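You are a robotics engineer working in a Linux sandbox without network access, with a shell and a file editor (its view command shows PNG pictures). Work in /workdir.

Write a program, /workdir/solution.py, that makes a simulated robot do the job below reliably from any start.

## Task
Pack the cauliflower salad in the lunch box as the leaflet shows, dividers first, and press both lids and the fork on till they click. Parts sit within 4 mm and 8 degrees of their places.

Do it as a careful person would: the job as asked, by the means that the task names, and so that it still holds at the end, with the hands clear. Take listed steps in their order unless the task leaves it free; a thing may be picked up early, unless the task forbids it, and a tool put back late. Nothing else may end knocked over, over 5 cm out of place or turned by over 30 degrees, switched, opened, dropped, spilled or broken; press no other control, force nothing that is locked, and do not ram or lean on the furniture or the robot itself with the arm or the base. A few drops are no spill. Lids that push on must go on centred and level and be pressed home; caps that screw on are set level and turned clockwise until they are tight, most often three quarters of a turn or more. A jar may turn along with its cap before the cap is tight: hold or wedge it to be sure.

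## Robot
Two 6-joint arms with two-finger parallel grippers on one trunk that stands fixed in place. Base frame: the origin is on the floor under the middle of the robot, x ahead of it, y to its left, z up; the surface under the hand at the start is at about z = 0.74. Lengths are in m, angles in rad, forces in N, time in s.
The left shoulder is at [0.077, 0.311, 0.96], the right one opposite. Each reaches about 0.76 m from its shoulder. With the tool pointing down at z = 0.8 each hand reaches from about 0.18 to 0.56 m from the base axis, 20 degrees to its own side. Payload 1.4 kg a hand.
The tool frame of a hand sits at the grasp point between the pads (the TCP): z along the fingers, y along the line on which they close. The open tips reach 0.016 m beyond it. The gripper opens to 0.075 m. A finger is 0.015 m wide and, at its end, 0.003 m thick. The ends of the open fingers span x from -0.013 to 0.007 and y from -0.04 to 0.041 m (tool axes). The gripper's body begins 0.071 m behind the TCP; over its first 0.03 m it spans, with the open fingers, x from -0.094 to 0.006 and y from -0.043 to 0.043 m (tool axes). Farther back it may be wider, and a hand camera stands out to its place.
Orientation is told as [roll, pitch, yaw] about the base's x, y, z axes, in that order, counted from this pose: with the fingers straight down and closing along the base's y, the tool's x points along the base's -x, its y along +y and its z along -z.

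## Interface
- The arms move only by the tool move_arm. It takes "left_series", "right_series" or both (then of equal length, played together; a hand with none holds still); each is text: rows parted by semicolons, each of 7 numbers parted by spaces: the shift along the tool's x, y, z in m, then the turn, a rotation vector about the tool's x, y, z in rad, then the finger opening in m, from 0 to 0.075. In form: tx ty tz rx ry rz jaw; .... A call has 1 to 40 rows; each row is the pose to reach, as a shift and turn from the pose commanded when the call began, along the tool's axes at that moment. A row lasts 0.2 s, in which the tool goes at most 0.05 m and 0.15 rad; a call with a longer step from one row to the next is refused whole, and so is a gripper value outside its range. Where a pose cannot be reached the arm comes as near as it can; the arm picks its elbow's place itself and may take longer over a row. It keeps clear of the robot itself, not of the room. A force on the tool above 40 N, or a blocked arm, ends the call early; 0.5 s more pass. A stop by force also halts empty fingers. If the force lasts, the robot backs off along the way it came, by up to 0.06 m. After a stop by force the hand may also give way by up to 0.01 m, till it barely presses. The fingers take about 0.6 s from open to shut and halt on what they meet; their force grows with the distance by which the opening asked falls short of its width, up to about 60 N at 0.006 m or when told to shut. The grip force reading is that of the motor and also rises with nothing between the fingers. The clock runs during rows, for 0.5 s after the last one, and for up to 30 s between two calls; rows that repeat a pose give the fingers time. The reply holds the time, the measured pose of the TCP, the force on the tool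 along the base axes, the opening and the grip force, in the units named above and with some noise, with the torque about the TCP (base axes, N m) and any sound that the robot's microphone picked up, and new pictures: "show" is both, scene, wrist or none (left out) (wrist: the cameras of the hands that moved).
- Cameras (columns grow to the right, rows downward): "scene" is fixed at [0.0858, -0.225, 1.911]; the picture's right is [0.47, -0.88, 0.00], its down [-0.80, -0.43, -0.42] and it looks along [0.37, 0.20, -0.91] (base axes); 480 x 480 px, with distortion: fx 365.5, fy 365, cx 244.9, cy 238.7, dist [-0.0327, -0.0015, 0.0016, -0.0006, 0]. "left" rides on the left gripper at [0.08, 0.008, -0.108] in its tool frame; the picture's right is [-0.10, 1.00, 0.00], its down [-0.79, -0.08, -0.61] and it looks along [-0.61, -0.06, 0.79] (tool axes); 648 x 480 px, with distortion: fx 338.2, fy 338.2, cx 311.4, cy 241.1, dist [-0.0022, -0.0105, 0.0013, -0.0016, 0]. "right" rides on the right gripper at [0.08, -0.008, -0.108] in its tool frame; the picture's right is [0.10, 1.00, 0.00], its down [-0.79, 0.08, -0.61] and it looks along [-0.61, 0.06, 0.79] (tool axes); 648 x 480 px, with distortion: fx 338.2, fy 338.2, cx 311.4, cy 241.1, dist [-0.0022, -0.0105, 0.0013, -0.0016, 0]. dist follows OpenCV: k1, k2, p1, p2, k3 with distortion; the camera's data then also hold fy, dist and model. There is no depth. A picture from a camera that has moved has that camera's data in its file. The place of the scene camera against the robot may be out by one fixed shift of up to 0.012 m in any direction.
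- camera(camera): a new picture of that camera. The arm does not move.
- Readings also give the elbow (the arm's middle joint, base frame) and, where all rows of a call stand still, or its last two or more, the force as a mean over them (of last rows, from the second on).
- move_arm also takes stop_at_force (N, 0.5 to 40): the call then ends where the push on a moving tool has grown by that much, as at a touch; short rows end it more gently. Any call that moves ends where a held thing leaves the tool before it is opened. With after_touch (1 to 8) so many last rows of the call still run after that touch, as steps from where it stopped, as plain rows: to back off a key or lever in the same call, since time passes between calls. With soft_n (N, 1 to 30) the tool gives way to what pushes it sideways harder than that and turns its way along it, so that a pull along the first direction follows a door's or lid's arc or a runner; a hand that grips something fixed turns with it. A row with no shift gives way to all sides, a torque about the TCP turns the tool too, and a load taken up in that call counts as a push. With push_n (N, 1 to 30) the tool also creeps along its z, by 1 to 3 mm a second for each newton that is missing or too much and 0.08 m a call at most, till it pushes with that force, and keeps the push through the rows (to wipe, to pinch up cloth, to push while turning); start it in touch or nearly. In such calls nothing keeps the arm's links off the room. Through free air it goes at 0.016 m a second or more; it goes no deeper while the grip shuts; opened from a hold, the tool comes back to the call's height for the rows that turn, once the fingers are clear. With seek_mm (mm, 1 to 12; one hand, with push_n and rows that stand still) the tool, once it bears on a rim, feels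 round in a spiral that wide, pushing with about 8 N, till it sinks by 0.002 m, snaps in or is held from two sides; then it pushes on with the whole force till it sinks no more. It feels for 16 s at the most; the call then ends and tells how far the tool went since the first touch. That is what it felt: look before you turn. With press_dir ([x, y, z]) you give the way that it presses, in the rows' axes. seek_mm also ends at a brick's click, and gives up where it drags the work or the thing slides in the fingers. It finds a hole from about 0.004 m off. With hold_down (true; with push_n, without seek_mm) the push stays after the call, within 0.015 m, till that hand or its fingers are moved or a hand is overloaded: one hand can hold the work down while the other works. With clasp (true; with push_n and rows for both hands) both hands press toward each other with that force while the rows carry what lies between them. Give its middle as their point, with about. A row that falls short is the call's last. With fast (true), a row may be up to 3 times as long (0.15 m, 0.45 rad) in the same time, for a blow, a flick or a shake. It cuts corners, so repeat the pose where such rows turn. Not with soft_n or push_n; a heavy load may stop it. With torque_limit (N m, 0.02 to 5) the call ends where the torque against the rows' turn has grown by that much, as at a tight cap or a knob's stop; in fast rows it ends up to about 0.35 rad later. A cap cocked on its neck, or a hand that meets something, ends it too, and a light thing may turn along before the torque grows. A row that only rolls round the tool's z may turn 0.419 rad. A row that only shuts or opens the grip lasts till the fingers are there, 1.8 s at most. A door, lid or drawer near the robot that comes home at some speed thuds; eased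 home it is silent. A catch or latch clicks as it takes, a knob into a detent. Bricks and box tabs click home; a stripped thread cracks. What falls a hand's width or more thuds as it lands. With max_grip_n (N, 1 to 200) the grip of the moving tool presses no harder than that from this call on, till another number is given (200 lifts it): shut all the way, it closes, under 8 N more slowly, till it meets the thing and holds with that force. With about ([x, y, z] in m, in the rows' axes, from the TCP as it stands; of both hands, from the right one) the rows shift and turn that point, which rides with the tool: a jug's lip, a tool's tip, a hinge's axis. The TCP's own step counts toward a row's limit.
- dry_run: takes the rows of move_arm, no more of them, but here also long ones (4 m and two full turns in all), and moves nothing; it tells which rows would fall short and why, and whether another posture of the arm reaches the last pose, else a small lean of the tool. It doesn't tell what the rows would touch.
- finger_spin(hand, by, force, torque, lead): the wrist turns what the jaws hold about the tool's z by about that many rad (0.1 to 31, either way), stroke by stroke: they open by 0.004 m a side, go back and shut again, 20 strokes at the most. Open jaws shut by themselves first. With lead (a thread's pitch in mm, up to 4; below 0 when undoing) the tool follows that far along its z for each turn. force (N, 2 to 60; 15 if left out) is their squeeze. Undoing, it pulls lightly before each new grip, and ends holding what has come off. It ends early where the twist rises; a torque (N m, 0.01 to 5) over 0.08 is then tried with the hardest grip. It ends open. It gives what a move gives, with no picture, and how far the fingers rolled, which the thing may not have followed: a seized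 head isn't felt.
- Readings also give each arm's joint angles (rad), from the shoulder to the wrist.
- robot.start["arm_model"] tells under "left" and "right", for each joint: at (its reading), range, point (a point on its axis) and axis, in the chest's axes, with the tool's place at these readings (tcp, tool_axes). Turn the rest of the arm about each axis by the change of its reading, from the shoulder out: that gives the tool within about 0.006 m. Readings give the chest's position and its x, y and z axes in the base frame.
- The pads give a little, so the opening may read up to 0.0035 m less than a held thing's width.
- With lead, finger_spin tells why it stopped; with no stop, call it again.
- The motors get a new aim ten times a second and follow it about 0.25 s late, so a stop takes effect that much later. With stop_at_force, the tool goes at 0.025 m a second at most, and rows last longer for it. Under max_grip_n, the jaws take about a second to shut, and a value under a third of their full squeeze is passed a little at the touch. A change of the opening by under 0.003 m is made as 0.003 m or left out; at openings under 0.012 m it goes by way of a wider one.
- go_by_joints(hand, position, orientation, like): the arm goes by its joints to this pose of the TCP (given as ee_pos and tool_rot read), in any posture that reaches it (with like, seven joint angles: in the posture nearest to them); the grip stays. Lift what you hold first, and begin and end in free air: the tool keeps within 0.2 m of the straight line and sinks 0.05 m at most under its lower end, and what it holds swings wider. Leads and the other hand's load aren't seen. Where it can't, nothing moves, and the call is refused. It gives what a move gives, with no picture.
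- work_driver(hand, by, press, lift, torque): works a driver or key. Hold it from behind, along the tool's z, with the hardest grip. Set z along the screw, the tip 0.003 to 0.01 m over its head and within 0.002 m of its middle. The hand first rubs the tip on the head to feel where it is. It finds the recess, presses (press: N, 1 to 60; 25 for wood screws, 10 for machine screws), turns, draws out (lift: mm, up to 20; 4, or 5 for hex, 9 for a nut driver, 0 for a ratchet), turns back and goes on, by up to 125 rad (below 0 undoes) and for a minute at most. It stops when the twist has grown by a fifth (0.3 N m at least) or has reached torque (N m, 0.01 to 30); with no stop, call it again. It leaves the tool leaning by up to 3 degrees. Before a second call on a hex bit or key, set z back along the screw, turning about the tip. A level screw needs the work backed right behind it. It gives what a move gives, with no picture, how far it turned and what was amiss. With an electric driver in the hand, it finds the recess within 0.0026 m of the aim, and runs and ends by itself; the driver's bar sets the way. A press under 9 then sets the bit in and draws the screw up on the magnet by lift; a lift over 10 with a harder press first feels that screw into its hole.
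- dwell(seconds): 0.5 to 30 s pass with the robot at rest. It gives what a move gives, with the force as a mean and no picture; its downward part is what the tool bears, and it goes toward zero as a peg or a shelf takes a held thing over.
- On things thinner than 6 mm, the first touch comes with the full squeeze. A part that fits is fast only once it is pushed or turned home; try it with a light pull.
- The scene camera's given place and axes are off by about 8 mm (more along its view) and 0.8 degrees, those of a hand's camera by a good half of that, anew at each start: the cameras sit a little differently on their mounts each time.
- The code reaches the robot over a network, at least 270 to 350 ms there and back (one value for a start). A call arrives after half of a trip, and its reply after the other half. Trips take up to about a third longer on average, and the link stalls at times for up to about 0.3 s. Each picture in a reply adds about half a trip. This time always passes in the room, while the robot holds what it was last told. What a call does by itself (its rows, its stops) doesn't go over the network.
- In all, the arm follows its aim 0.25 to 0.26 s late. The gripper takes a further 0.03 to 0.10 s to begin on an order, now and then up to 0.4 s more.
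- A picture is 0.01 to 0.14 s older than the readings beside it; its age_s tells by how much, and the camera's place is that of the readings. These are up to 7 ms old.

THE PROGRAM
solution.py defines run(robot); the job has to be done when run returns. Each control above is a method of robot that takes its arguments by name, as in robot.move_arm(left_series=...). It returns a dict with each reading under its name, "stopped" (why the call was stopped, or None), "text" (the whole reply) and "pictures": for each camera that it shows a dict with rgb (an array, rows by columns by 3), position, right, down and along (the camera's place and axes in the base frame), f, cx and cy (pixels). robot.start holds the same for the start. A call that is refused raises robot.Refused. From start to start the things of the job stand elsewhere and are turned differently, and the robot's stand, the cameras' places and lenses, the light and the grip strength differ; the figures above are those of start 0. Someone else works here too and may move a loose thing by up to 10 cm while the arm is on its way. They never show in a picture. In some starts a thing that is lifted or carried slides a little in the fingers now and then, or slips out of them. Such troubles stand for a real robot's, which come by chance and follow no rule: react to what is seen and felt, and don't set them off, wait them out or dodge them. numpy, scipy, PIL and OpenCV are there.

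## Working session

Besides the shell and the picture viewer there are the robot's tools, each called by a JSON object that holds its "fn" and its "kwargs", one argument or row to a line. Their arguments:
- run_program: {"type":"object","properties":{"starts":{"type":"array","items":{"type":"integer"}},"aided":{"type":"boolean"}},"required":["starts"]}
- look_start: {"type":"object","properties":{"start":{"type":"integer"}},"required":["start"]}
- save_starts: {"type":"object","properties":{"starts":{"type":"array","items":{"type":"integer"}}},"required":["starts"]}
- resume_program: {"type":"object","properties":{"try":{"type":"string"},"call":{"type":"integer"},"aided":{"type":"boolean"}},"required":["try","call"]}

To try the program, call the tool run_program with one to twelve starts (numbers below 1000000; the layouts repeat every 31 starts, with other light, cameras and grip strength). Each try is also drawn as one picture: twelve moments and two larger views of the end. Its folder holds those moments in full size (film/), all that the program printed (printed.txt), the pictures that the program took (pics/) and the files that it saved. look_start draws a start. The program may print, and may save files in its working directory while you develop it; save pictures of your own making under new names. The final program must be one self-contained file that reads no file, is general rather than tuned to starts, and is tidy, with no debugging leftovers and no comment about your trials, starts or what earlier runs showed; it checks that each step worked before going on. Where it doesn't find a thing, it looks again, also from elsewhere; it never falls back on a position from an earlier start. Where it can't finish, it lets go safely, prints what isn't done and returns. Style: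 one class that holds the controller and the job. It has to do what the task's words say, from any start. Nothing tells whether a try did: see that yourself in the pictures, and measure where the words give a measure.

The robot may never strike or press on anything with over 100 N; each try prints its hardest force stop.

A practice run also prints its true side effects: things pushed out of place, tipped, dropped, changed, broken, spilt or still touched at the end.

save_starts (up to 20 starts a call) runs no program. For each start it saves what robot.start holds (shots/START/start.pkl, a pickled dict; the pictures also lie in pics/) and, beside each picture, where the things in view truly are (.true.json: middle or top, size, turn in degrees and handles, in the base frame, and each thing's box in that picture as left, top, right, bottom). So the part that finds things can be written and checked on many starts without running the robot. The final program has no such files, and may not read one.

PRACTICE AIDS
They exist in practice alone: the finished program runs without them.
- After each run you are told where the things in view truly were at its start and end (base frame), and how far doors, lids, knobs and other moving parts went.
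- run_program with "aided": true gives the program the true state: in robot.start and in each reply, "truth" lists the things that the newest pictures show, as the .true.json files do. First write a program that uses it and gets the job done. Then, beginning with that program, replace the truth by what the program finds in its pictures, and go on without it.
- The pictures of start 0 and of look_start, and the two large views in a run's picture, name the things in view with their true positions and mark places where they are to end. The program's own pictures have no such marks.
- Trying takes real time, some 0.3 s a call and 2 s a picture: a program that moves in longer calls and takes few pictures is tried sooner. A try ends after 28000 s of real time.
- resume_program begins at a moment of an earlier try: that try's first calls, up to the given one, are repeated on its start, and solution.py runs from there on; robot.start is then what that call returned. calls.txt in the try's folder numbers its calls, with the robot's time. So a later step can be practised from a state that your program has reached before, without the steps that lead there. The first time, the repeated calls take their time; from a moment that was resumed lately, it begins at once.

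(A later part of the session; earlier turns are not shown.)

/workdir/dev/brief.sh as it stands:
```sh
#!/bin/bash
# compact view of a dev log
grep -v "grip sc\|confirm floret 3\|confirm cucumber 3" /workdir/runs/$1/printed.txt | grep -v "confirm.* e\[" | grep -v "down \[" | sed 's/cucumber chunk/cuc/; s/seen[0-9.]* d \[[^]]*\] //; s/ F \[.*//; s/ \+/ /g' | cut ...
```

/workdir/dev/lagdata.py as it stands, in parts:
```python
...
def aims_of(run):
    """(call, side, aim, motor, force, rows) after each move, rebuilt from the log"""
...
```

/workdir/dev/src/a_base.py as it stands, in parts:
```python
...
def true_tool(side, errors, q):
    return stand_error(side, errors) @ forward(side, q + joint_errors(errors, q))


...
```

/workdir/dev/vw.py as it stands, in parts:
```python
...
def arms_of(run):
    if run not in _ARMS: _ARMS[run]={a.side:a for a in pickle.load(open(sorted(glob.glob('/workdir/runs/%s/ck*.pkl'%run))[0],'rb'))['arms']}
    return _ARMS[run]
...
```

View /workdir/dev/a.png

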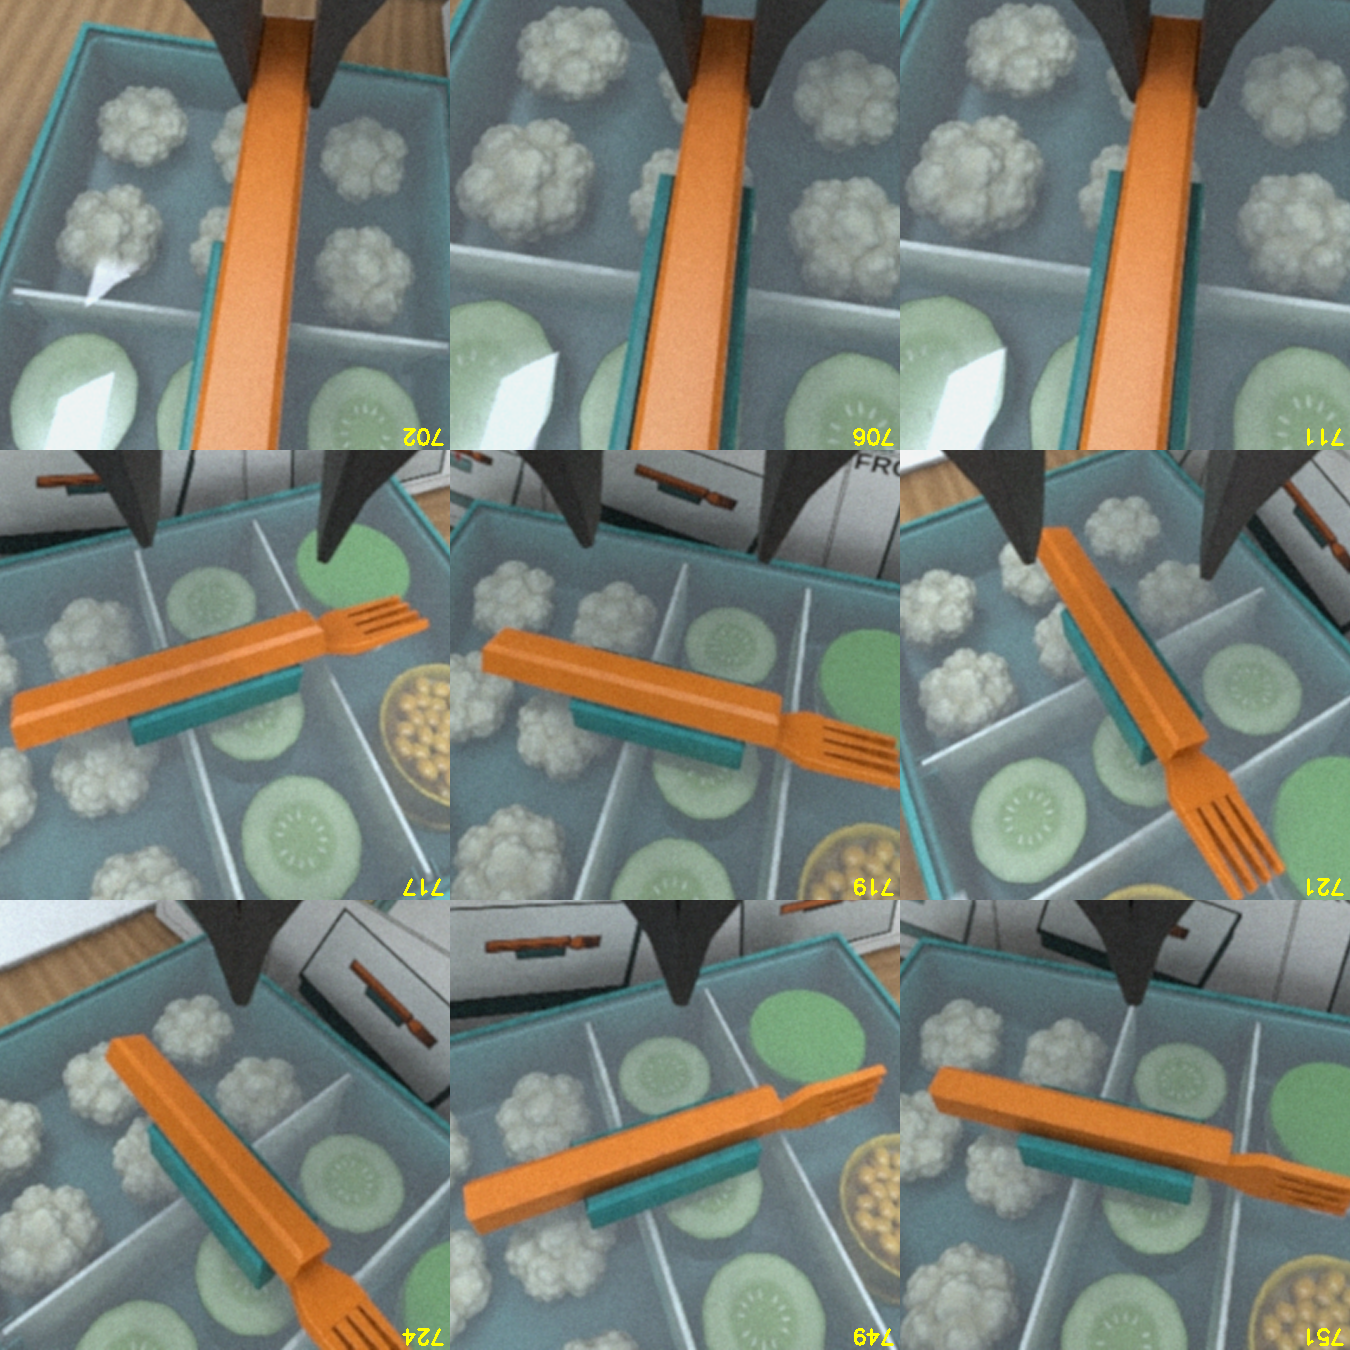

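```bash
cd /workdir/dev && cat > s115.py <<'EOF'
import re,glob,numpy as np
for f in sorted(glob.glob('/workdir/runs/03[589]_*/printed.txt')):
    side=None;E={'left':[],'right':[]}
    for l in open(f):
        m=re.search(r'PICK .* (left|right) cost',l)
        if m: side=m.group(1)
        if 'PRESS' in l or 'SLIDE' in l: side=None
        m=re.search(r'down \[([^]]*)\]',l)
        if m and side: E[side].append(np.hypot(*eval(m.group(1))[:2]))
    print(f.split('/')[3],[(s,len(e),np.round(np.percentile(e,[50,80,95]),1).tolist()) for s,e in E.items() if e])
EOF
python s115.py; cat lagdata.py; cat harness.py
```

```text
035_start42 [('left', 29, [1.1, 1.5, 7.2]), ('right', 15, [0.8, 1.6, 1.8])]
035_start64 [('left', 34, [1.1, 2.2, 4.1]), ('right', 6, [0.8, 1.4, 1.5])]
035_start67 [('left', 18, [0.7, 1.1, 2.0]), ('right', 23, [0.8, 1.3, 1.8])]
035_start69 [('left', 29, [1.0, 1.7, 2.8]), ('right', 13, [1.0, 1.5, 3.6])]
038_start100 [('left', 40, [1.0, 1.4, 1.9]), ('right', 18, [1.1, 3.1, 6.3])]
038_start62 [('left', 16, [0.8, 1.6, 1.9]), ('right', 31, [0.8, 1.4, 2.4])]
038_start63 [('left', 26, [1.2, 1.8, 2.1]), ('right', 6, [0.7, 0.8, 1.0])]
038_start65 [('left', 17, [0.7, 1.7, 2.4]), ('right', 77, [1.6, 3.0, 4.1])]
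038_start66 [('left', 20, [0.8, 1.9, 2.4]), ('right', 23, [0.9, 1.3, 2.4])]
038_start68 [('left', 34, [1.0, 2.4, 4.9]), ('right', 28, [0.8, 1.3, 2.4])]
039_start12 [('left', 28, [0.7, 1.1, 1.7]), ('right', 8, [1.1, 1.6, 2.4])]
039_start13 [('left', 22, [0.7, 1.1, 1.9]), ('right', 12, [0.5, 1.4, 1.8])]
039_start14 [('left', 8, [0.9, 2.4, 7.6]), ('right', 4, [1.2, 1.4, 1.5])]
039_start15 [('left', 12, [1.2, 2.0, 2.9]), ('right', 45, [0.9, 1.4, 2.0])]
039_start16 [('left', 30, [1.3, 1.6, 3.7]), ('right', 33, [1.5, 5.1, 8.9])]
039_start17 [('left', 28, [1.2, 1.7, 1.9]), ('right', 14, [0.5, 1.3, 1.9])]
from vw import *
def aims_of(run):
    """(call, side, aim, motor, force, rows) after each move, rebuilt from the log"""
    L=load('/workdir/runs/'+run);cmd={s:forward(s,read_joints(s,L[0][2])) for s in('left','right')};out=[]
    for i,(a,b,r) in enumerate(L):
        if a=='move_arm':
            for s in cmd:
                if s+'_series' in b:
                    rows=np.array([[float(x) for x in row.split()] for row in b[s+'_series'].split(';')])
                    P=cmd[s]@np.array([moved(np.eye(4),row[:6]) for row in rows]);cmd[s]=P[-1]
                    out.append(Record(n=i,side=s,aims=backward(s,P),aim=backward(s,cmd[s]),q=read_joints(s,r),F=np.array(r.get(s+'_mean force',r[s+'_ft_force'])),stopped=r['stopped']))
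        if a=='go_by_joints':
            o=b['orientation'];cmd[b['hand']]=frame(attitude(o[2],-o[1],o[0]),b['position'])
    return out
if __name__=='__main__':
    run,side,a,b=sys.argv[1],sys.argv[2],int(sys.argv[3]),int(sys.argv[4]);last=None
    for f in sorted(glob.glob('/workdir/runs/%s/ck*.pkl'%run),key=lambda f:int(f.split('ck')[-1][:-4]))[:14]:
        A=[x for x in pickle.load(open(f,'rb'))['arms'] if x.side==side][0];print(f.split('/')[-1],np.rint(A.lag*1e3).astype(int).tolist())
    for m in aims_of(run):
        if m.side!=side: continue
        if a<=m.n<=b and last is not None:
            print('%4d'%m.n,'q',' '.join('%5.2f'%x for x in m.q[1:4]),'| dq',' '.join('%5.0f'%x for x in (m.q-last.q)*1e3),'| lag',' '.join('%4.0f'%x for x in (m.aim-m.q)*1e3),'| F',m.F.round(0))
        last=m
"""Development only: records every call, and keeps checkpoints for resume_program."""
import pickle,sys,os,time,traceback,cv2,numpy as np
np.set_printoptions(precision=4,suppress=True,linewidth=170)
class Rec:
    def __init__(s,robot):
        s.r=robot;s.Refused=robot.Refused;s.start=robot.start;s.n=0;s.f=open('log.pkl','wb');s.truth=robot.start.get('truth');s.put('start',{},robot.start);s.last=robot.start
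    def put(s,name,kw,r):
        r=dict(r);r['pictures']={k:{**p,'rgb':cv2.imencode('.png',p['rgb'],[cv2.IMWRITE_PNG_COMPRESSION,1])[1]} for k,p in (r.get('pictures') or {}).items()}
        pickle.dump((name,kw,r),s.f);s.f.flush()
    def __getattr__(s,name):
        def call(**kw):
            r=getattr(s.r,name)(**kw);s.n+=1;s.put(name,kw,r);s.last=r
            if r.get('truth'): s.truth=r['truth']
            notes=[l for l in r['text'].split('\n') if l and not l.startswith(('left_','right_','chest','time','stops so','left joints allow','right joints allow'))]
            if notes and name!='camera': print('   !',s.n,name,notes)
            return r
        return call
def load(path):
    out=[]
    with open(path+'/log.pkl','rb') as f:
        while True:
            try: out.append(pickle.load(f))
            except EOFError: return out
def decode(r):
    r=dict(r);r['pictures']={k:{**p,'rgb':cv2.imdecode(p['rgb'],1)} for k,p in r['pictures'].items()};return r
class Replay:
    def __init__(s,path,at=0): s.L=load(path);s.start=decode(s.L[0][2]);s.n=at;s.Refused=KeyError;s.truth=None
    def __getattr__(s,name):
        def call(**kw):
            s.n+=1;assert s.L[s.n][0]==name,(s.n,name,s.L[s.n][0]);r=decode(s.L[s.n][2]);s.truth=r.get('truth') or s.truth;s.last=r;return r
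        return call
def sheet(ims,cols,path='/workdir/dev/a.png',flip=True):
    ims=[np.clip(i[::-1,::-1] if flip else i,0,255).astype(np.uint8) for i in ims];ims+=[ims[0]*0]*(-len(ims)%cols)
    cv2.imwrite(path,np.vstack([np.hstack(ims[r:r+cols]) for r in range(0,len(ims),cols)])[...,::-1])
```

```bash
cd /workdir/dev && OMP_NUM_THREADS=1 python - <<'EOF'
from lagdata import *
last=None
A=arms_of('039_start15')['right']
for m in aims_of('039_start15'):
    if m.side!='right': continue
    if 700<=m.n<=747 and last is not None:
        T=true_tool('right',A.errors,m.q)
        print('%4d'%m.n,len(m.aims),'q',' '.join('%5.2f'%x for x in m.q),'| dq',' '.join('%4.0f'%x for x in (m.q-last.q)*1e3),'| lag',' '.join('%4.0f'%x for x in (m.aim-m.q)*1e3),'| F',m.F.round(0),mm(T[:3,3]))
    last=m
EOF
```

```text
 700 40 q  0.48  0.81 -0.50  1.20 -0.10 -0.22 | dq  528  608 -1153  524 -106 -1773 | lag    7   32  -34   33  -18  -27 | F [-8. -4. -2.] [460.7, -127.5, 881.4]
 701 19 q  0.58  0.91 -0.74  1.25 -0.08 -0.96 | dq   98   95 -238   55   22 -732 | lag    8   21  -10   13   17  -15 | F [-10.  -7.  -3.] [499.9, -77.5, 899.2]
 703 8 q  0.58  0.91 -0.67  1.18 -0.07 -0.97 | dq    1    4   72  -67   11  -12 | lag    4    9    2  -18   18   -9 | F [0. 0. 1.] [498.8, -76.4, 878.8]
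 704 8 q  0.58  0.92 -0.61  1.11 -0.07 -0.97 | dq    0    4   60  -73   -0   -0 | lag    3    5   21  -28   15   -8 | F [3. 2. 2.] [500.7, -75.2, 862.0]
 705 10 q  0.58  0.92 -0.52  1.00 -0.07 -0.97 | dq    0    4   94 -106    0   -0 | lag    3    2   26  -31   15   -8 | F [3. 2. 2.] [500.4, -75.4, 836.8]
 707 4 q  0.58  0.92 -0.50  0.99 -0.08 -0.96 | dq    0    0   17  -13  -10   12 | lag    3    2    1  -10  -19   11 | F [4. 2. 1.] [499.4, -77.8, 833.0]
 708 5 q  0.58  0.92 -0.51  1.01 -0.08 -0.97 | dq    0   -1  -13   20    1   -9 | lag    3    2  -22   21  -16   -8 | F [-5. -3. -1.] [498.8, -78.3, 836.5]
 709 4 q  0.58  0.92 -0.51  1.00 -0.08 -0.97 | dq    0   -1   -1  -13   -1    0 | lag    3    3  -15  -25  -15   -8 | F [-5. -4. -1.] [501.6, -76.4, 837.2]
 710 4 q  0.58  0.92 -0.52  1.01 -0.08 -0.97 | dq    0    1   -2    9   -0   -0 | lag    3    2  -13   22  -15   -8 | F [-4. -2. -1.] [500.2, -77.2, 837.2]
 712 7 q  0.58  0.92 -0.49  0.99 -0.08 -0.97 | dq    0    2   28  -19   -3   -0 | lag    3   -0   35  -57  -12   -8 | F [5. 5. 5.] [497.5, -79.6, 829.5]
 713 5 q  0.58  0.92 -0.48  0.98 -0.09 -0.96 | dq    2   -1    6   -6   -8    1 | lag    0   23   11  -41   -4   -9 | F [-1. -0.  4.] [497.4, -80.0, 828.7]
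 714 3 q  0.58  0.92 -0.48  0.97 -0.09 -0.96 | dq    0   -0    0  -15   -1   -0 | lag    0   23   11  -27   -3   -9 | F [-2. -1.  2.] [500.3, -78.2, 828.8]
 715 14 q  0.58  0.88 -0.70  1.22 -0.09 -0.97 | dq   -7  -37 -221  255    0   -3 | lag   -7   23  -22   24   -3   -9 | F [-9. -5. -2.] [501.3, -80.7, 901.3]
 716 33 q  0.35  0.84 -0.64  1.24 -0.12  0.82 | dq -231  -42   60   20  -24 1789 | lag   -5  -36    4   21  -14   15 | F [8. 3. 0.] [497.2, -133.1, 899.1]
 718 12 q  0.37  0.84 -0.67  1.19 -0.03  0.24 | dq   24    2  -25  -54   82 -577 | lag    6   20   -9  -23   22  -14 | F [-6. -3. -1.] [502.2, -128.2, 904.8]
 720 14 q  0.39  0.83 -0.61  1.21  0.08 -0.52 | dq   22  -19   52   25  111 -768 | lag    6  -35    5   17   22  -18 | F [10.  3.  2.] [493.4, -136.0, 900.0]
 722 6 q  0.38  0.76 -0.52  1.05  0.08 -0.35 | dq  -11  -65   97 -159    1  178 | lag   -5  -33    8  -20  -12   12 | F [10.  4.  2.] [506.6, -128.5, 904.5]
 723 3 q  0.38  0.76 -0.51  1.05  0.08 -0.34 | dq   -1   -3    8   -7    1    1 | lag   -5  -30    1  -13  -13   11 | F [ 5.  2. -0.] [506.6, -128.6, 904.0]
 725 7 q  0.38  0.76 -0.45  0.99  0.09 -0.35 | dq   -0    1   56  -54    9   -9 | lag   -4  -31   18  -25   17  -12 | F [8. 4. 1.] [505.4, -128.2, 889.3]
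 726 10 q  0.38  0.76 -0.37  0.90  0.09 -0.35 | dq   -0    0   86  -94    0    1 | lag   -4  -31   23  -32   14   -9 | F [7. 4. 1.] [505.2, -128.5, 867.9]
 727 8 q  0.38  0.78 -0.32  0.83  0.09 -0.35 | dq    0   22   47  -70   -0    0 | lag   -4   30    8  -17   14   -9 | F [-0.  1.  3.] [506.4, -128.2, 846.7]
 728 3 q  0.38  0.78 -0.32  0.83  0.09 -0.35 | dq    0    1   -1    1   -0   -0 | lag   -4   28    9  -18   14   -9 | F [0. 1. 3.] [506.3, -128.3, 846.4]
 729 3 q  0.38  0.78 -0.32  0.83  0.09 -0.35 | dq   -0    1    2   -3    1   -0 | lag   -4   29    7  -15   13   -9 | F [1. 1. 3.] [506.4, -128.2, 845.6]
 730 3 q  0.38  0.78 -0.32  0.83  0.09 -0.35 | dq    0    1   -0    1   -1   -0 | lag   -4   29    7  -15   14   -9 | F [0. 1. 2.] [506.3, -128.3, 845.4]
 731 3 q  0.38  0.78 -0.31  0.82  0.09 -0.35 | dq   -0   -0    7   -4    0   -0 | lag   -4   31    1  -11   14   -8 | F [0. 1. 3.] [505.5, -128.8, 843.9]
 732 5 q  0.38  0.81 -0.31  0.79  0.09 -0.34 | dq   -2   23    1  -30   -2    8 | lag   -2   32   -0   -9   15   14 | F [-3. -1.  2.] [509.7, -128.3, 833.8]
 733 5 q  0.38  0.81 -0.31  0.79  0.09 -0.36 | dq   -0    2    1   -0    7  -13 | lag   -2   19   -1   42   23   -9 | F [-3. -1.  1.] [509.3, -127.9, 832.7]
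 734 3 q  0.38  0.82 -0.31  0.80  0.09 -0.36 | dq   -0   15   -1    7    1   -3 | lag   -2   27   14   45   22   -6 | F [-4. -1.  3.] [506.3, -129.0, 826.1]
 735 3 q  0.38  0.82 -0.31  0.80  0.10 -0.36 | dq   -0    1    0    2    2   -3 | lag   -1   44   24   51   20   -2 | F [-2. -1.  5.] [505.7, -129.3, 825.7]
 736 3 q  0.38  0.82 -0.31  0.80  0.10 -0.37 | dq   -0    2    0   -1    2   -1 | lag   -1   60   34   60   19   -1 | F [2. 1. 8.] [505.7, -129.3, 825.0]
 737 3 q  0.38  0.83 -0.31  0.80  0.10 -0.37 | dq    0    1    1   -1    1   -2 | lag   -1   76   43   68   19    1 | F [ 3.  2. 12.] [505.4, -129.4, 824.3]
 738 3 q  0.38  0.83 -0.31  0.80  0.10 -0.37 | dq    1    1    1    2    0    0 | lag   -2   92   52   74   19    1 | F [ 1.  1. 14.] [504.4, -129.2, 823.4]
 739 3 q  0.38  0.83 -0.31  0.80  0.10 -0.37 | dq    0    1    1   -0    1    0 | lag   -2  108   61   82   18    1 | F [ 1.  1. 16.] [504.0, -129.1, 822.6]
 740 3 q  0.38  0.83 -0.31  0.80  0.10 -0.37 | dq   -1    1    0    0    1   -1 | lag   -1  124   71   90   18    2 | F [-1.  0. 19.] [503.7, -129.5, 821.9]
 741 3 q  0.38  0.83 -0.31  0.80  0.10 -0.37 | dq    0    2    1    0   -1    0 | lag   -1  139   81   98   18    2 | F [-1. -0. 22.] [503.3, -129.6, 821.0]
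 742 3 q  0.38  0.84 -0.31  0.81  0.10 -0.37 | dq   -0    4    1    4   -0    0 | lag   -1  153   90  102   19    2 | F [-2.  0. 25.] [501.6, -130.4, 819.0]
 743 3 q  0.38  0.84 -0.31  0.81  0.10 -0.37 | dq    0    9   -0   -0    1   -0 | lag   -1  162  100  110   18    3 | F [ 3.  1. 27.] [500.4, -130.6, 815.2]
 744 3 q  0.38  0.85 -0.31  0.81  0.10 -0.37 | dq   -0    3    0   -1    0    1 | lag   -1  175  110  118   18    2 | F [ 1.  1. 29.] [500.0, -130.7, 813.6]
 745 3 q  0.38  0.85 -0.31  0.81  0.10 -0.37 | dq    0    1   -0    1    0    0 | lag   -1  192  120  126   18    2 | F [ 2.  1. 32.] [499.7, -130.8, 813.0]
 746 5 q  0.38  0.82 -0.32  0.80  0.10 -0.37 | dq   -0  -25  -11   -2   -2   -0 | lag   -1    4    5   30   16   -1 | F [2. 0. 4.] [506.5, -128.3, 827.1]
 747 14 q  0.37  0.78 -0.52  1.06  0.10 -0.37 | dq   -5  -48 -202  252    1   -5 | lag   -4  -41  -14   17   15   -8 | F [-0.  0. -4.] [506.8, -130.0, 898.4]
```

```bash
cd /workdir/runs && for f in 02[5-9]_*/printed.txt 03*/printed.txt; do awk -v r=${f%%/*} '/PICK [a-z]/{k=$3} k=="fork"&&/let go/{s=$4" "$5" "$6" "$7; w=1} w&&/confirm fork 3/{print r, s, "->", $5, $(NF-3), $(NF-2), $(NF-1), $NF; w=0}' $f; done | grep -v 039_start15 ; cd /workdir/dev; ./brief.sh 039_start16 | grep -v "INSPECT\|confirm" | sed -n '3,75p'
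```

```text
025_start34 est[-0.4, 0.2, 1.2] t0 -> sc0.87 est[0.6, 0.5, -0.2] t2
025_start35 est[-0.4, -0.2, 2.3] t0 -> sc0.84 est[0.1, 0.4, 0.2] t2
025_start36 est[-0.6, -0.8, 1.5] t0 -> sc0.83 est[0.7, 0.3, -0.6] t2
026_start34 est[-0.6, -0.7, 0.9] t0 -> sc0.87 est[0.9, -2.1, -0.1] t2
026_start34 est[-0.4, -0.1, 0.7] t0 -> sc0.87 est[0.7, -1.8, -0.2] t2
033_start39 est[-0.4, 0.5, -0.1] t0 -> sc0.85 est[0.6, 0.4, -0.3] t2
033_start41 est[0.6, 0.2, 2.5] t0 -> sc0.83 est[0.2, 0.5, 0.4] t2
034_start33 est[0.1, -1.3, 2.5] t0 -> sc0.75 est[0.4, 0.2, 1.1] t1
034_start40 est[0.2, -0.7, 1.4] t0 -> sc0.82 est[0.6, 0.5, 0.2] t1
034_start41 est[-0.5, -0.5, 1.2] t0 -> sc0.77 est[0.1, 0.4, 0.8] t1
035_start42 est[0.7, 0.4, 1.1] t0 -> sc0.84 est[0.5, 0.1, 0.5] t3
035_start67 est[-0.0, 0.2, 1.6] t0 -> sc0.82 est[0.9, 0.7, -0.4] t2
037_start64 est[-0.5, -0.3, 3.8] t11 -> sc0.75 est[0.2, 0.1, 0.8] t1
038_start100 est[0.1, -1.3, 2.4] t8 -> sc0.73 est[0.1, -0.2, 1.4] t1
038_start62 est[-1.1, 0.4, 2.7] t8 -> sc0.80 est[0.1, 0.4, 0.0] t2
038_start63 est[-1.0, 0.6, 4.5] t3 -> sc0.75 est[0.4, 0.5, 0.9] t1
038_start66 est[-0.4, 0.3, 2.7] t3 -> sc0.84 est[0.5, 0.5, -0.1] t2
039_start12 est[-0.3, 0.2, 0.2] t0 -> sc0.72 est[0.0, 0.4, 0.4] t1
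039_start13 est[1.7, 0.6, 2.5] t0 -> sc0.84 est[0.5, 0.6, 0.5] t2
039_start16 est[0.0, 0.5, 3.0] t8 -> sc0.75 est[0.6, -0.2, 1.2] t0
039_start17 est[-1.2, 0.6, 2.1] t12 -> sc0.80 est[0.4, 0.1, 0.7] t1
72 PICK divider [ 0.524 -0.299] right cost0.9 direct
191 PUT FAILED
278 let go est[-3.1, -0.4, 1.0] t0
281 PICK divider [ 0.478 -0.31 ] right cost0.5 direct
312 let go est[-0.0, 0.1, 1.1] t0
315 DONE divider
315 STUDY floret [0.557 0.299]
322 studied [0.82, 0.82, 0.21, 0.83, 0.25, 0.31, 0.35, 0.28, 0.45, 0.23, 0.34, 0.32] e[1.4, 1.8, -0.1] t10/0
322 STUDY floret [0.493 0.481]
328 studied [0.79, 0.2, 0.22, 0.29, 0.24, 0.3, 0.28, 0.29, 0.31] e[-0.7, 1.6, 0.3] t0/0
328 PICK floret [0.437 0.088] left cost5.2 direct
364 let go est[-0.9, 0.3, 0.1] t0
367 PICK floret [0.706 0.235] left cost7.3 direct
402 let go est[0.3, 0.1, 2.2] t0
405 PICK floret [0.557 0.296] left cost4.4 direct
437 let go est[-0.4, 0.2, 0.4] t0
440 PICK floret [0.647 0.309] left cost4.3 direct
463 let go est[-0.4, -0.2, 5.8] t0
466 PICK floret [0.724 0.386] left cost5.3 [0.43 0.06]
491 PICK floret [0.428 0.059] left cost1.3 direct
513 let go est[-0.1, 0.0, 0.2] t0
516 PICK floret [0.493 0.481] left cost1.9 direct
541 let go est[0.2, -0.5, 0.2] t0
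550 DONE floret
550 STUDY cuc [0.517 0.413]
556 studied [0.46, 0.86, 0.36, 0.84, 0.22, 0.12, 0.08, 0.12, 0.26, 0.13, 0.11, 0.17] e[0.2, 2.0, 2.0] t13/13
556 PICK cuc [0.57 0.135] left cost8.9 [0.45 0.04]
582 PICK cuc [0.448 0.04 ] right cost7.4 direct
613 let go est[-0.1, 1.2, 21.6] t4
616 PICK cuc [0.654 0.131] left cost7.4 direct
645 let go est[0.2, 0.9, 20.5] t6
648 PICK cuc [0.518 0.411] left cost7.1 [0.45 0.04]
670 PICK cuc [0.445 0.042] right cost5.6 direct
709 let go est[0.5, 0.1, 20.0] t1
718 DONE cuc
718 PICK corn cup [0.485 0.184] left cost3.1 [0.45 0.04]
744 PICK corn cup [0.445 0.044] right cost1.6 direct
766 let go est[0.1, -0.4, 0.4] t1
769 DONE corn cup
769 PICK dressing pot [0.445 0.263] left cost6.0 [0.45 0.04]
795 PICK dressing pot [0.444 0.041] right cost4.5 direct
826 let go est[0.5, -0.2, 1.8] t0
829 DONE dressing pot
829 PICK dressing pot lid [0.44 0.389] left cost8.1 [0.45 0.04]
856 STUDY dressing pot lid [0.447 0.04 ]
862 studied [0.98] e[0.5, 1.2, 0.7] t0/0
862 PICK dressing pot lid [0.447 0.038] right cost6.0 direct
896 PUT FAILED
896 PUT FAILED
907 STUDY dressing pot lid [0.447 0.04 ]
914 studied [0.98] e[1.2, 0.2, 0.5] t0/0
914 PICK dressing pot lid [0.447 0.039] right cost6.7 direct
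943 let go est[-0.5, 0.6, -0.4] t0
945 PRESS dressing pot lid
 ! 958 move_arm ['heard: snap']
960 pressed 19 True
960 DONE dressing pot lid
967 DONE floret
974 DONE cuc
974 PICK lunch box lid [ 0.676 -0.415] right cost3.6 direct
1003 let go est[1.4, 0.7, 2.2] t0
1005 PRESS lunch box lid
1008 covered
 ! 1020 move_arm ['heard: snap']
1022 pressed 19 True
1022 DONE lunch box lid
1022 PICK fork [ 0.449 -0.074] left cost5.3 [0.43 0.06]
1043 PICK fork [0.428 0.06 ] left cost1.8 direct
1070 let go est[0.0, 0.5, 3.0] t8
1079 PRESS fork
 ! 1093 move_arm ['heard: snap']
1095 pressed 13 True
1095 DONE fork
```

```bash
cd /workdir/dev && awk '$1>=72 && $1<=315' ../runs/039_start16/printed.txt | cut -c1-140 | sed 's/seen[0-9.]* w [0-9.]* //' | awk '/down|let go|PICK|PUT|confirm/ || NR%3==0' | head -64; awk '$1>=862 && $1<=907' ../runs/039_start16/printed.txt | cut -c1-140
```

```text
72 PICK divider [ 0.524 -0.299] right cost0.9 direct
74   confirm divider 1 sc1.00 seen0.98 d [-3.1, -3.0, 0.2] e[0.9, -2.1, -2.1] t0/0
83   down [-0.8, 0.4, 0.6] [-0.5, -0.2, 0.1] att [-77.0, 30.0, -0.0] F [1.0, 1.0, 2.0]
94   grip sc0.87 d [-0.2, -0.0, 0.0] [0.0, -0.1, 0.0] e[2.6, 1.6, -1.5] t0/1
103   down [3.7, 3.4, 39.0] [0.7, -1.4, 0.1] att [3.0, 30.0, -0.0] F [-1.0, -1.0, 4.0]
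105   grip sc0.82 d [-0.2, 0.0, 0.2] [-0.0, -0.2, -0.0] e[2.2, 1.8, -2.1] t0/1
121   down [1.2, 2.9, 40.9] [0.5, -1.1, 0.4] att [3.0, 30.0, -0.0] F [-1.0, 0.0, 6.0]
129   down [0.8, 0.9, 39.6] [0.4, -0.5, -0.2] att [3.0, 30.0, -0.0] F [-1.0, -0.0, 6.0]
131   grip sc0.85 d [-0.1, 0.0, -0.1] [0.0, 0.1, 0.0] e[1.3, 1.3, -1.4] t0/0
142   down [3.5, 2.2, 41.9] [0.7, -1.2, 0.1] att [3.0, 30.0, -0.0] F [-4.0, -2.0, 5.0]
144   grip sc0.87 d [-0.1, 0.0, 0.1] [-0.0, -0.1, -0.0] e[2.1, 2.3, -1.6] t0/1
155   down [4.3, 1.5, 40.5] [1.3, -1.1, -0.1] att [3.0, 30.0, 0.0] F [-1.0, -0.0, 5.0]
157   grip sc0.90 d [-0.0, 0.0, 0.0] [-0.0, -0.0, -0.0] e[2.2, 2.5, -1.2] t0/1
165   down [7.2, 3.9, 40.5] [1.0, -1.9, -0.0] att [3.0, 30.0, -0.0] F [-6.0, -4.0, 2.0]
167   grip sc0.85 d [-0.1, -0.0, -0.0] [0.0, -0.0, 0.0] e[1.1, 2.2, -1.7] t1/2
179   down [3.3, 2.7, 41.2] [0.3, -1.2, -0.0] att [3.0, 30.0, 0.0] F [-4.0, -3.0, 5.0]
190   down [4.6, 2.2, 41.5] [0.7, -1.5, 0.1] att [3.0, 30.0, -0.0] F [-6.0, -3.0, 4.0]
191   PUT FAILED
197   grip sc0.88 d [-0.1, 0.0, 0.1] [-0.0, -0.1, 0.0] e[0.4, 0.5, -2.4] t0/1
203   down [8.3, 6.0, 38.8] [1.3, -2.4, 0.0] att [3.0, 30.0, 0.0] F [4.0, 2.0, 5.0]
208   grip sc0.89 d [0.1, -0.0, -0.1] [0.0, 0.1, 0.0] e[1.3, 2.1, -1.1] t0/0
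214   down [8.0, 5.8, 39.0] [1.2, -2.4, 0.1] att [3.0, 30.0, 0.0] F [-5.0, -3.0, 4.0]
220   grip sc0.87 d [0.0, -0.0, -0.1] [0.0, -0.0, -0.0] e[0.2, 1.3, -3.1] t0/0
226   down [3.3, 2.4, 40.1] [0.3, -1.2, 0.1] att [3.0, 29.0, 0.0] F [-1.0, -1.0, 7.0]
230   grip sc0.90 d [0.1, 0.0, -0.0] [-0.0, 0.1, 0.0] e[1.7, 1.5, -0.8] t0/0
236   down [6.4, 4.1, 41.5] [0.6, -2.1, -0.2] att [3.0, 30.0, -0.0] F [-4.0, -3.0, 4.0]
243   grip sc0.88 d [0.2, -0.0, -0.1] [-0.0, 0.0, 0.0] e[0.7, 0.9, -0.9] t0/1
253   down [5.7, 4.1, 42.2] [1.2, -1.7, 0.0] att [3.0, 30.0, -0.0] F [-7.0, -4.0, 4.0]
255   grip sc0.90 d [-0.2, 0.0, 0.1] [0.0, -0.1, -0.0] e[1.5, 1.6, -0.7] t1/2
263   down [6.0, 4.2, 41.2] [0.5, -2.3, -0.2] att [3.0, 30.0, -0.0] F [-1.0, -0.0, 5.0]
265   grip sc0.87 d [-0.2, -0.0, 0.2] [0.0, -0.1, 0.0] e[0.9, 2.3, -1.5] t1/2
278   down [0.3, -0.5, 0.8] [0.5, -0.2, -0.0] att [3.0, 30.0, -0.0] F [1.0, 1.0, 2.0]
278   let go est[-3.1, -0.4, 1.0] t0 F [1.0, 1.0, 2.0]
281   confirm divider 1 sc0.99 seen0.79 d [-0.3, -0.6, -0.0] est[-0.3, -0.6, -0.0] t0 TRUE[0.7, 0.5, 0.0] t0
281 PICK divider [ 0.478 -0.31 ] right cost0.5 direct
283   confirm divider 1 sc1.00 seen0.85 d [-0.9, -1.0, 0.1] e[0.2, -2.0, 0.3] t0/0
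293   down [-0.2, -0.3, 0.7] [0.3, 0.0, 0.3] att [-77.0, 30.0, -0.0] F [0.0, 1.0, 2.0]
297   grip sc0.92 d [-0.2, -0.0, 0.7] [0.1, -0.7, 0.0] e[1.2, 1.3, -1.2] t0/1
312   down [-0.0, 0.0, 1.1] [0.1, -0.1, 0.2] att [4.0, 28.0, -0.0] F [1.0, 1.0, 2.0]
312   let go est[-0.0, 0.1, 1.1] t0 F [1.0, 1.0, 2.0]
315   confirm divider 1 sc1.00 seen0.77 d [-0.7, -0.1, -0.1] est[-0.7, -0.1, -0.1] t0 TRUE[-0.9, -0.0, 0.0] t0
315 DONE divider
862   studied [0.98] e[0.5, 1.2, 0.7] t0/0
862 PICK dressing pot lid [0.447 0.038] right cost6.0 direct
865   confirm dressing 1 sc0.99 seen1.00 d [-1.3, 1.9, -0.1] e[-0.8, 3.1, 0.5] t0/0
871   down [0.1, 0.9, 0.1] [0.4, 0.9, 0.9] att [75.0, 37.0, -0.0] F [0.0, -1.0, 3.0]
875   grip sc0.69 seen0.78 w 51.5 d [0.8, 0.1, 2.1] [0.0, -0.5, -0.0] e[3.4, 2.9, -2.1] t0/1
889   down [4.0, 0.1, 3.9] [0.5, -1.0, 0.0] att [48.0, 37.0, -0.0] F [-3.0, -2.0, 5.0]
895   grip sc0.52 seen0.79 w 51.3 d [-2.5, 0.1, 2.2] [0.0, -11.0, -0.0] e[3.3, 4.7, -2.8] t12/10
896   PUT FAILED
896   PUT FAILED
898   grip sc0.76 seen0.77 w 51.3 d [1.0, 0.0, -1.2] [-0.0, 0.8, 0.0] e[2.1, 1.7, -1.8] t0/2
905   down [0.4, 0.1, -0.2] [0.2, 0.6, 0.1] att [-0.0, 27.0, 0.0] F [-4.0, -4.0, 2.0]
907 STUDY dressing pot lid [0.447 0.04 ]
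```

```bash
cd /workdir/dev && cat > s116.py <<'EOF'
from lagdata import *
run,side,a,b=sys.argv[1],sys.argv[2],int(sys.argv[3]),int(sys.argv[4])
last=None
A=arms_of(run)[side]
for m in aims_of(run):
    if m.side!=side: continue
    if a<=m.n<=b and last is not None:
        T=true_tool(side,A.errors,m.q)
        print('%4d'%m.n,len(m.aims),'dq',' '.join('%4.0f'%x for x in (m.q-last.q)*1e3),'| lag',' '.join('%4.0f'%x for x in (m.aim-m.q)*1e3),'| F',m.F.round(0),mm(T[:3,3]))
    last=m
print(m.q.round(2))
EOF
OMP_NUM_THREADS=1 python s116.py 039_start16 right 118 129;OMP_NUM_THREADS=1 python s116.py 039_start16 right 165 179; OMP_NUM_THREADS=1 python s116.py 039_start16 right 263 279;  OMP_NUM_THREADS=1 python s116.py 039_start16 right 300 312
```

```text
 118 6 dq    0   -6   27  -28   -1    1 | lag    2  -16   19  -35  -12  -10 | F [8. 6. 2.] [549.8, -20.1, 821.9]
 119 4 dq    0   -7   15  -12    0   -1 | lag    1   -9   15  -31  -12   -9 | F [9. 6. 3.] [549.5, -20.2, 822.0]
 120 5 dq    2    2   -1   -0   -2   -0 | lag   -0   47   12  -41  -11   -9 | F [1. 1. 7.] [549.2, -19.6, 821.3]
 121 5 dq   -8    3   -4    0   13   -3 | lag  -10   45   15  -40   17   -6 | F [-1.  0.  6.] [550.9, -21.4, 820.8]
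 122 7 dq   -0    7  -45   61    0   -2 | lag   -4   12  -25   23   12   -5 | F [-8. -5. -1.] [548.3, -23.2, 826.8]
 124 5 dq   -1   -4    8  -19    1    1 | lag   -4   16   20  -34   11   -6 | F [2. 1. 2.] [550.7, -21.8, 827.9]
 125 4 dq    1   -1   17  -10   -1   10 | lag   -4   18    5  -17   12   12 | F [2. 1. 2.] [549.0, -22.4, 823.9]
 126 5 dq   -0   -1   18  -21    1    1 | lag   -4   19   20  -39   11   11 | F [3. 2. 5.] [549.3, -22.3, 820.5]
 127 3 dq   -0   -0    1   -1    0    1 | lag   -3   32   10  -26   11   10 | F [3. 2. 6.] [549.3, -22.3, 820.3]
 128 4 dq    0    2   -3    1   -0    0 | lag   -4   43   13  -45   11   10 | F [-3. -1.  7.] [549.6, -22.0, 820.1]
 129 4 dq   -0   -1    2   -1    0   -0 | lag   -4   45    9  -41   11   10 | F [-1. -0.  6.] [549.6, -22.0, 820.1]
[-0.53  0.08  0.19  1.12 -0.02 -0.05]
 165 4 dq    1    3   -8    8   -2    1 | lag   -2   38  -12   39   15   11 | F [-6. -4.  2.] [556.7, -20.1, 821.0]
 166 8 dq   -0    6  -39   50    0   -0 | lag   -1   14  -36   29   15   11 | F [-8. -5. -2.] [555.2, -21.2, 826.8]
 168 6 dq   -2  -31   37   12   19    3 | lag    1  -38    5   28   15   16 | F [10.  6. -2.] [547.0, -23.3, 831.0]
 169 5 dq   11   -1    1   -0  -17   -0 | lag    7  -29    4   20  -21   12 | F [ 9.  5. -1.] [545.2, -20.3, 831.5]
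 171 3 dq   -0   -0    5    4   -1   -0 | lag    5  -29   -0   28  -14   12 | F [ 8.  5. -1.] [543.4, -21.7, 829.9]
 173 4 dq    0    1   -2   -6    1    2 | lag    5  -30    2  -35  -15   10 | F [ 4.  2. -1.] [544.9, -20.4, 830.4]
 174 4 dq    0   -4   26  -37   -1    1 | lag    4  -26    6  -24  -13   10 | F [ 9.  5. -0.] [546.8, -19.3, 826.8]
 175 4 dq    0   -1    1    7    1   -2 | lag    4  -26    4   35  -14   11 | F [ 7.  4. -1.] [545.3, -20.0, 826.4]
 176 5 dq    1    3   -3    3   -2    0 | lag    3   39    7   18  -12   11 | F [-0. -1.  3.] [544.9, -19.9, 825.3]
 177 5 dq   -0    5    8  -25   -5    2 | lag    3   37   -3  -18  -19    9 | F [1. 0. 2.] [547.8, -19.4, 821.7]
 178 4 dq   -0    3   -4    1    1   -2 | lag    3   44    1  -18  -16   11 | F [-6. -4.  4.] [548.2, -19.2, 821.3]
 179 4 dq    1   -0    1   -0   -0    1 | lag    3   48    0  -18  -15   10 | F [-4. -3.  5.] [547.9, -19.0, 821.3]
[-0.53  0.08  0.19  1.12 -0.02 -0.05]
 263 5 dq    0    0   -0   -1   -3    5 | lag   -5   52    3   42   16   17 | F [-1. -0.  5.] [557.7, -20.2, 820.2]
 264 7 dq   -1   10  -49   46    1    1 | lag   -5   16  -30   30   15   11 | F [-8. -5. -1.] [558.6, -20.0, 826.8]
 266 6 dq   -1  -15   10   38   18   -1 | lag   -3  -47   19   16   19   12 | F [ 9.  6. -2.] [549.5, -22.8, 828.5]
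 267 3 dq   -0   -1   -1    6   10    0 | lag   -3  -45   10   18   14   12 | F [ 7.  5. -2.] [547.9, -22.0, 828.9]
 269 5 dq   -0  -13   19  -22  -14    1 | lag   -3  -44   17  -28  -17   10 | F [11.  7. -1.] [550.6, -22.9, 832.1]
 270 4 dq   -1    0    5    6    1   -1 | lag   -2  -35    7   24  -16   11 | F [ 7.  5. -1.] [548.3, -24.6, 829.8]
 272 6 dq    1   -2   11  -23   -1    2 | lag   -3  -33   31  -39  -15    9 | F [8. 5. 1.] [550.4, -22.9, 828.9]
 273 4 dq   -1   -2   21  -20    0   -1 | lag   -2  -30   12  -21  -15   10 | F [9. 6. 0.] [550.1, -23.9, 824.9]
 274 5 dq    1   28  -20    1   -1    1 | lag   -3   25  -14  -22  -14    9 | F [-10.  -6.   0.] [551.0, -23.1, 815.8]
 275 4 dq   -0   -3    5   -1    5   -1 | lag   -3   28  -19   34   21   11 | F [-5. -3.  1.] [550.1, -22.9, 815.8]
 276 5 dq   -0    3   25  -25    5    0 | lag   -3   25   14  -26   17   10 | F [1. 1. 2.] [548.4, -23.1, 807.8]
 277 4 dq    1   26    8  -29   -1    1 | lag   -3   34    4  -18   14    9 | F [0. 1. 2.] [548.6, -22.9, 792.9]
 278 8 dq   -0   -0   56  -67   -0    1 | lag   -3   26   16  -29   14    8 | F [1. 1. 2.] [548.1, -23.6, 780.1]
 279 3 dq   -0    1    2   -7   -0   -0 | lag   -3   26   15  -22   14    8 | F [1. 1. 3.] [549.0, -23.3, 779.8]
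[-0.53  0.08  0.19  1.12 -0.02 -0.05]
 300 4 dq   -0   -0    1   -0  -16   -0 | lag    4   23    7  -19  -19  -10 | F [1. 0. 2.] [564.4, -78.1, 834.5]
 302 3 dq    1   -1    3   -2   -0   -0 | lag    3   23   14  -17  -15  -10 | F [1. 0. 2.] [564.1, -78.0, 834.1]
 303 3 dq    0   -0    4    0   -0    0 | lag    3   23   12  -17  -15  -10 | F [2. 1. 2.] [562.9, -78.2, 832.8]
 305 4 dq   -0   11    2  -14   -0   -0 | lag    3   32    7  -20  -15   -9 | F [0. 0. 2.] [564.2, -77.9, 827.1]
 306 3 dq   -0    0    1   -1    0   -0 | lag    3   32    7  -18  -15   -9 | F [1. 0. 2.] [564.3, -77.9, 826.9]
 307 5 dq   -0   -2   28  -27   -0   -2 | lag    3   22   23  -36  -15   -7 | F [1. 0. 2.] [563.3, -78.6, 821.0]
 308 4 dq   -1    2   -0   -2   10    1 | lag    4   30    9  -17   16   -9 | F [0. 0. 3.] [562.9, -77.2, 819.7]
 309 4 dq    1   15    2  -10   -2    1 | lag    2   30    7  -25   15  -10 | F [-1. -0.  2.] [562.3, -77.1, 811.6]
 310 6 dq    0   16   24  -42   -0   -0 | lag    2   28   15  -29   16  -10 | F [ 0. -0.  2.] [562.8, -77.1, 798.2]
 311 6 dq   -0   21   20  -43    1   -1 | lag    3   29   14  -26   15   -8 | F [1. 1. 2.] [563.2, -77.1, 783.6]
 312 3 dq    0   -0    6   -4    0    1 | lag    2   31    3  -15   14   -9 | F [1. 1. 2.] [562.4, -77.3, 782.2]
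[-0.53  0.08  0.19  1.12 -0.02 -0.05]
```

```bash
cd /workdir/dev && cat > s117.py <<'EOF'
import re,glob,numpy as np
for f in sorted(glob.glob('/workdir/runs/0[23]*/printed.txt')):
    out=[];k=None
    for l in open(f):
        m=re.search(r'PICK ([a-z]+)',l)
        if m:
            k=m.group(1)
            if k=='divider': out.append([]);first=True
        m=re.search(r'down \[([^]]*)\]',l)
        if m and k=='divider':
            if first: first=False;continue
            d=eval(m.group(1));out[-1].append('%.1f%s'%(d[1],'!' if d[2]>5 else ''))
    if out and f.split('/')[3]>'024': print(f.split('/')[3],' | '.join(' '.join(o) for o in out))
EOF
python s117.py
```

```text
024_start31 -1.3 | 1.0
024_start32 1.9! 2.9! 0.8 | 4.4! 3.8! 2.6 | 1.0 | -1.6
024_start33 3.1! 3.4! -0.5 | 1.3 |  |  |  |  |  |  |  |  | 
024_start34 0.1! 0.9! 0.4! -0.7! -0.9! 0.7 | 0.1 | 0.1! -0.4! 0.0! 1.0! 1.2! 0.9! 0.6! -0.9! 0.3! -0.9 | -0.5! 1.6! -0.2! 0.2! -1.7! -0.6! -0.1 |  |  |  |  |  |  | 
025_start33 -0.4 | -0.8
025_start34 0.2 | 1.4
025_start35 0.8 | 0.1
025_start36 0.1 | 0.3
027_start37 -0.1 | 0.2
030_start38 0.1 | 0.5
031_start38 2.1! 0.6 | -0.2
033_start39 -0.4 | -0.2
033_start40 -0.6! -0.0 | 0.5
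033_start41 -0.6 | 0.2
033_start42 0.3 | -0.9
034_start33 0.9! 1.0! 0.9 | -0.1
034_start40 0.5 | 0.8
034_start41 0.4 | -0.4
034_start42 1.0! | 0.2
035_start42 1.5! 1.5! 0.1 | 0.2! 0.7! 0.8
035_start64 0.7 | 0.4
035_start67 -0.6! 0.2 | 0.4
035_start69 -0.5 | -0.4
038_start100 5.4! 1.1! 3.4! 4.1! 0.9 | -0.1 |  |  | 0.1
038_start62 -0.3 | 0.2
038_start63 -0.7 | -0.5
038_start65 0.8 | -0.1! 0.8! 0.3! -0.9! -0.2! -0.5! 0.4! 1.0! -0.4
038_start66 0.2 | 0.5
038_start68 1.7! 0.1 | 1.1! -0.3
039_start12 0.7 | 1.0
039_start13 -0.3 | -0.1
039_start14 0.1 | -1.1
039_start15 -0.1 | 0.6
039_start16 3.4! 2.9! 0.9! 2.2! 1.5! 3.9! 2.7! 2.2! 6.0! 5.8! 2.4! 4.1! 4.1! 4.2! -0.5 | 0.0
039_start17 0.1 | -0.2
```

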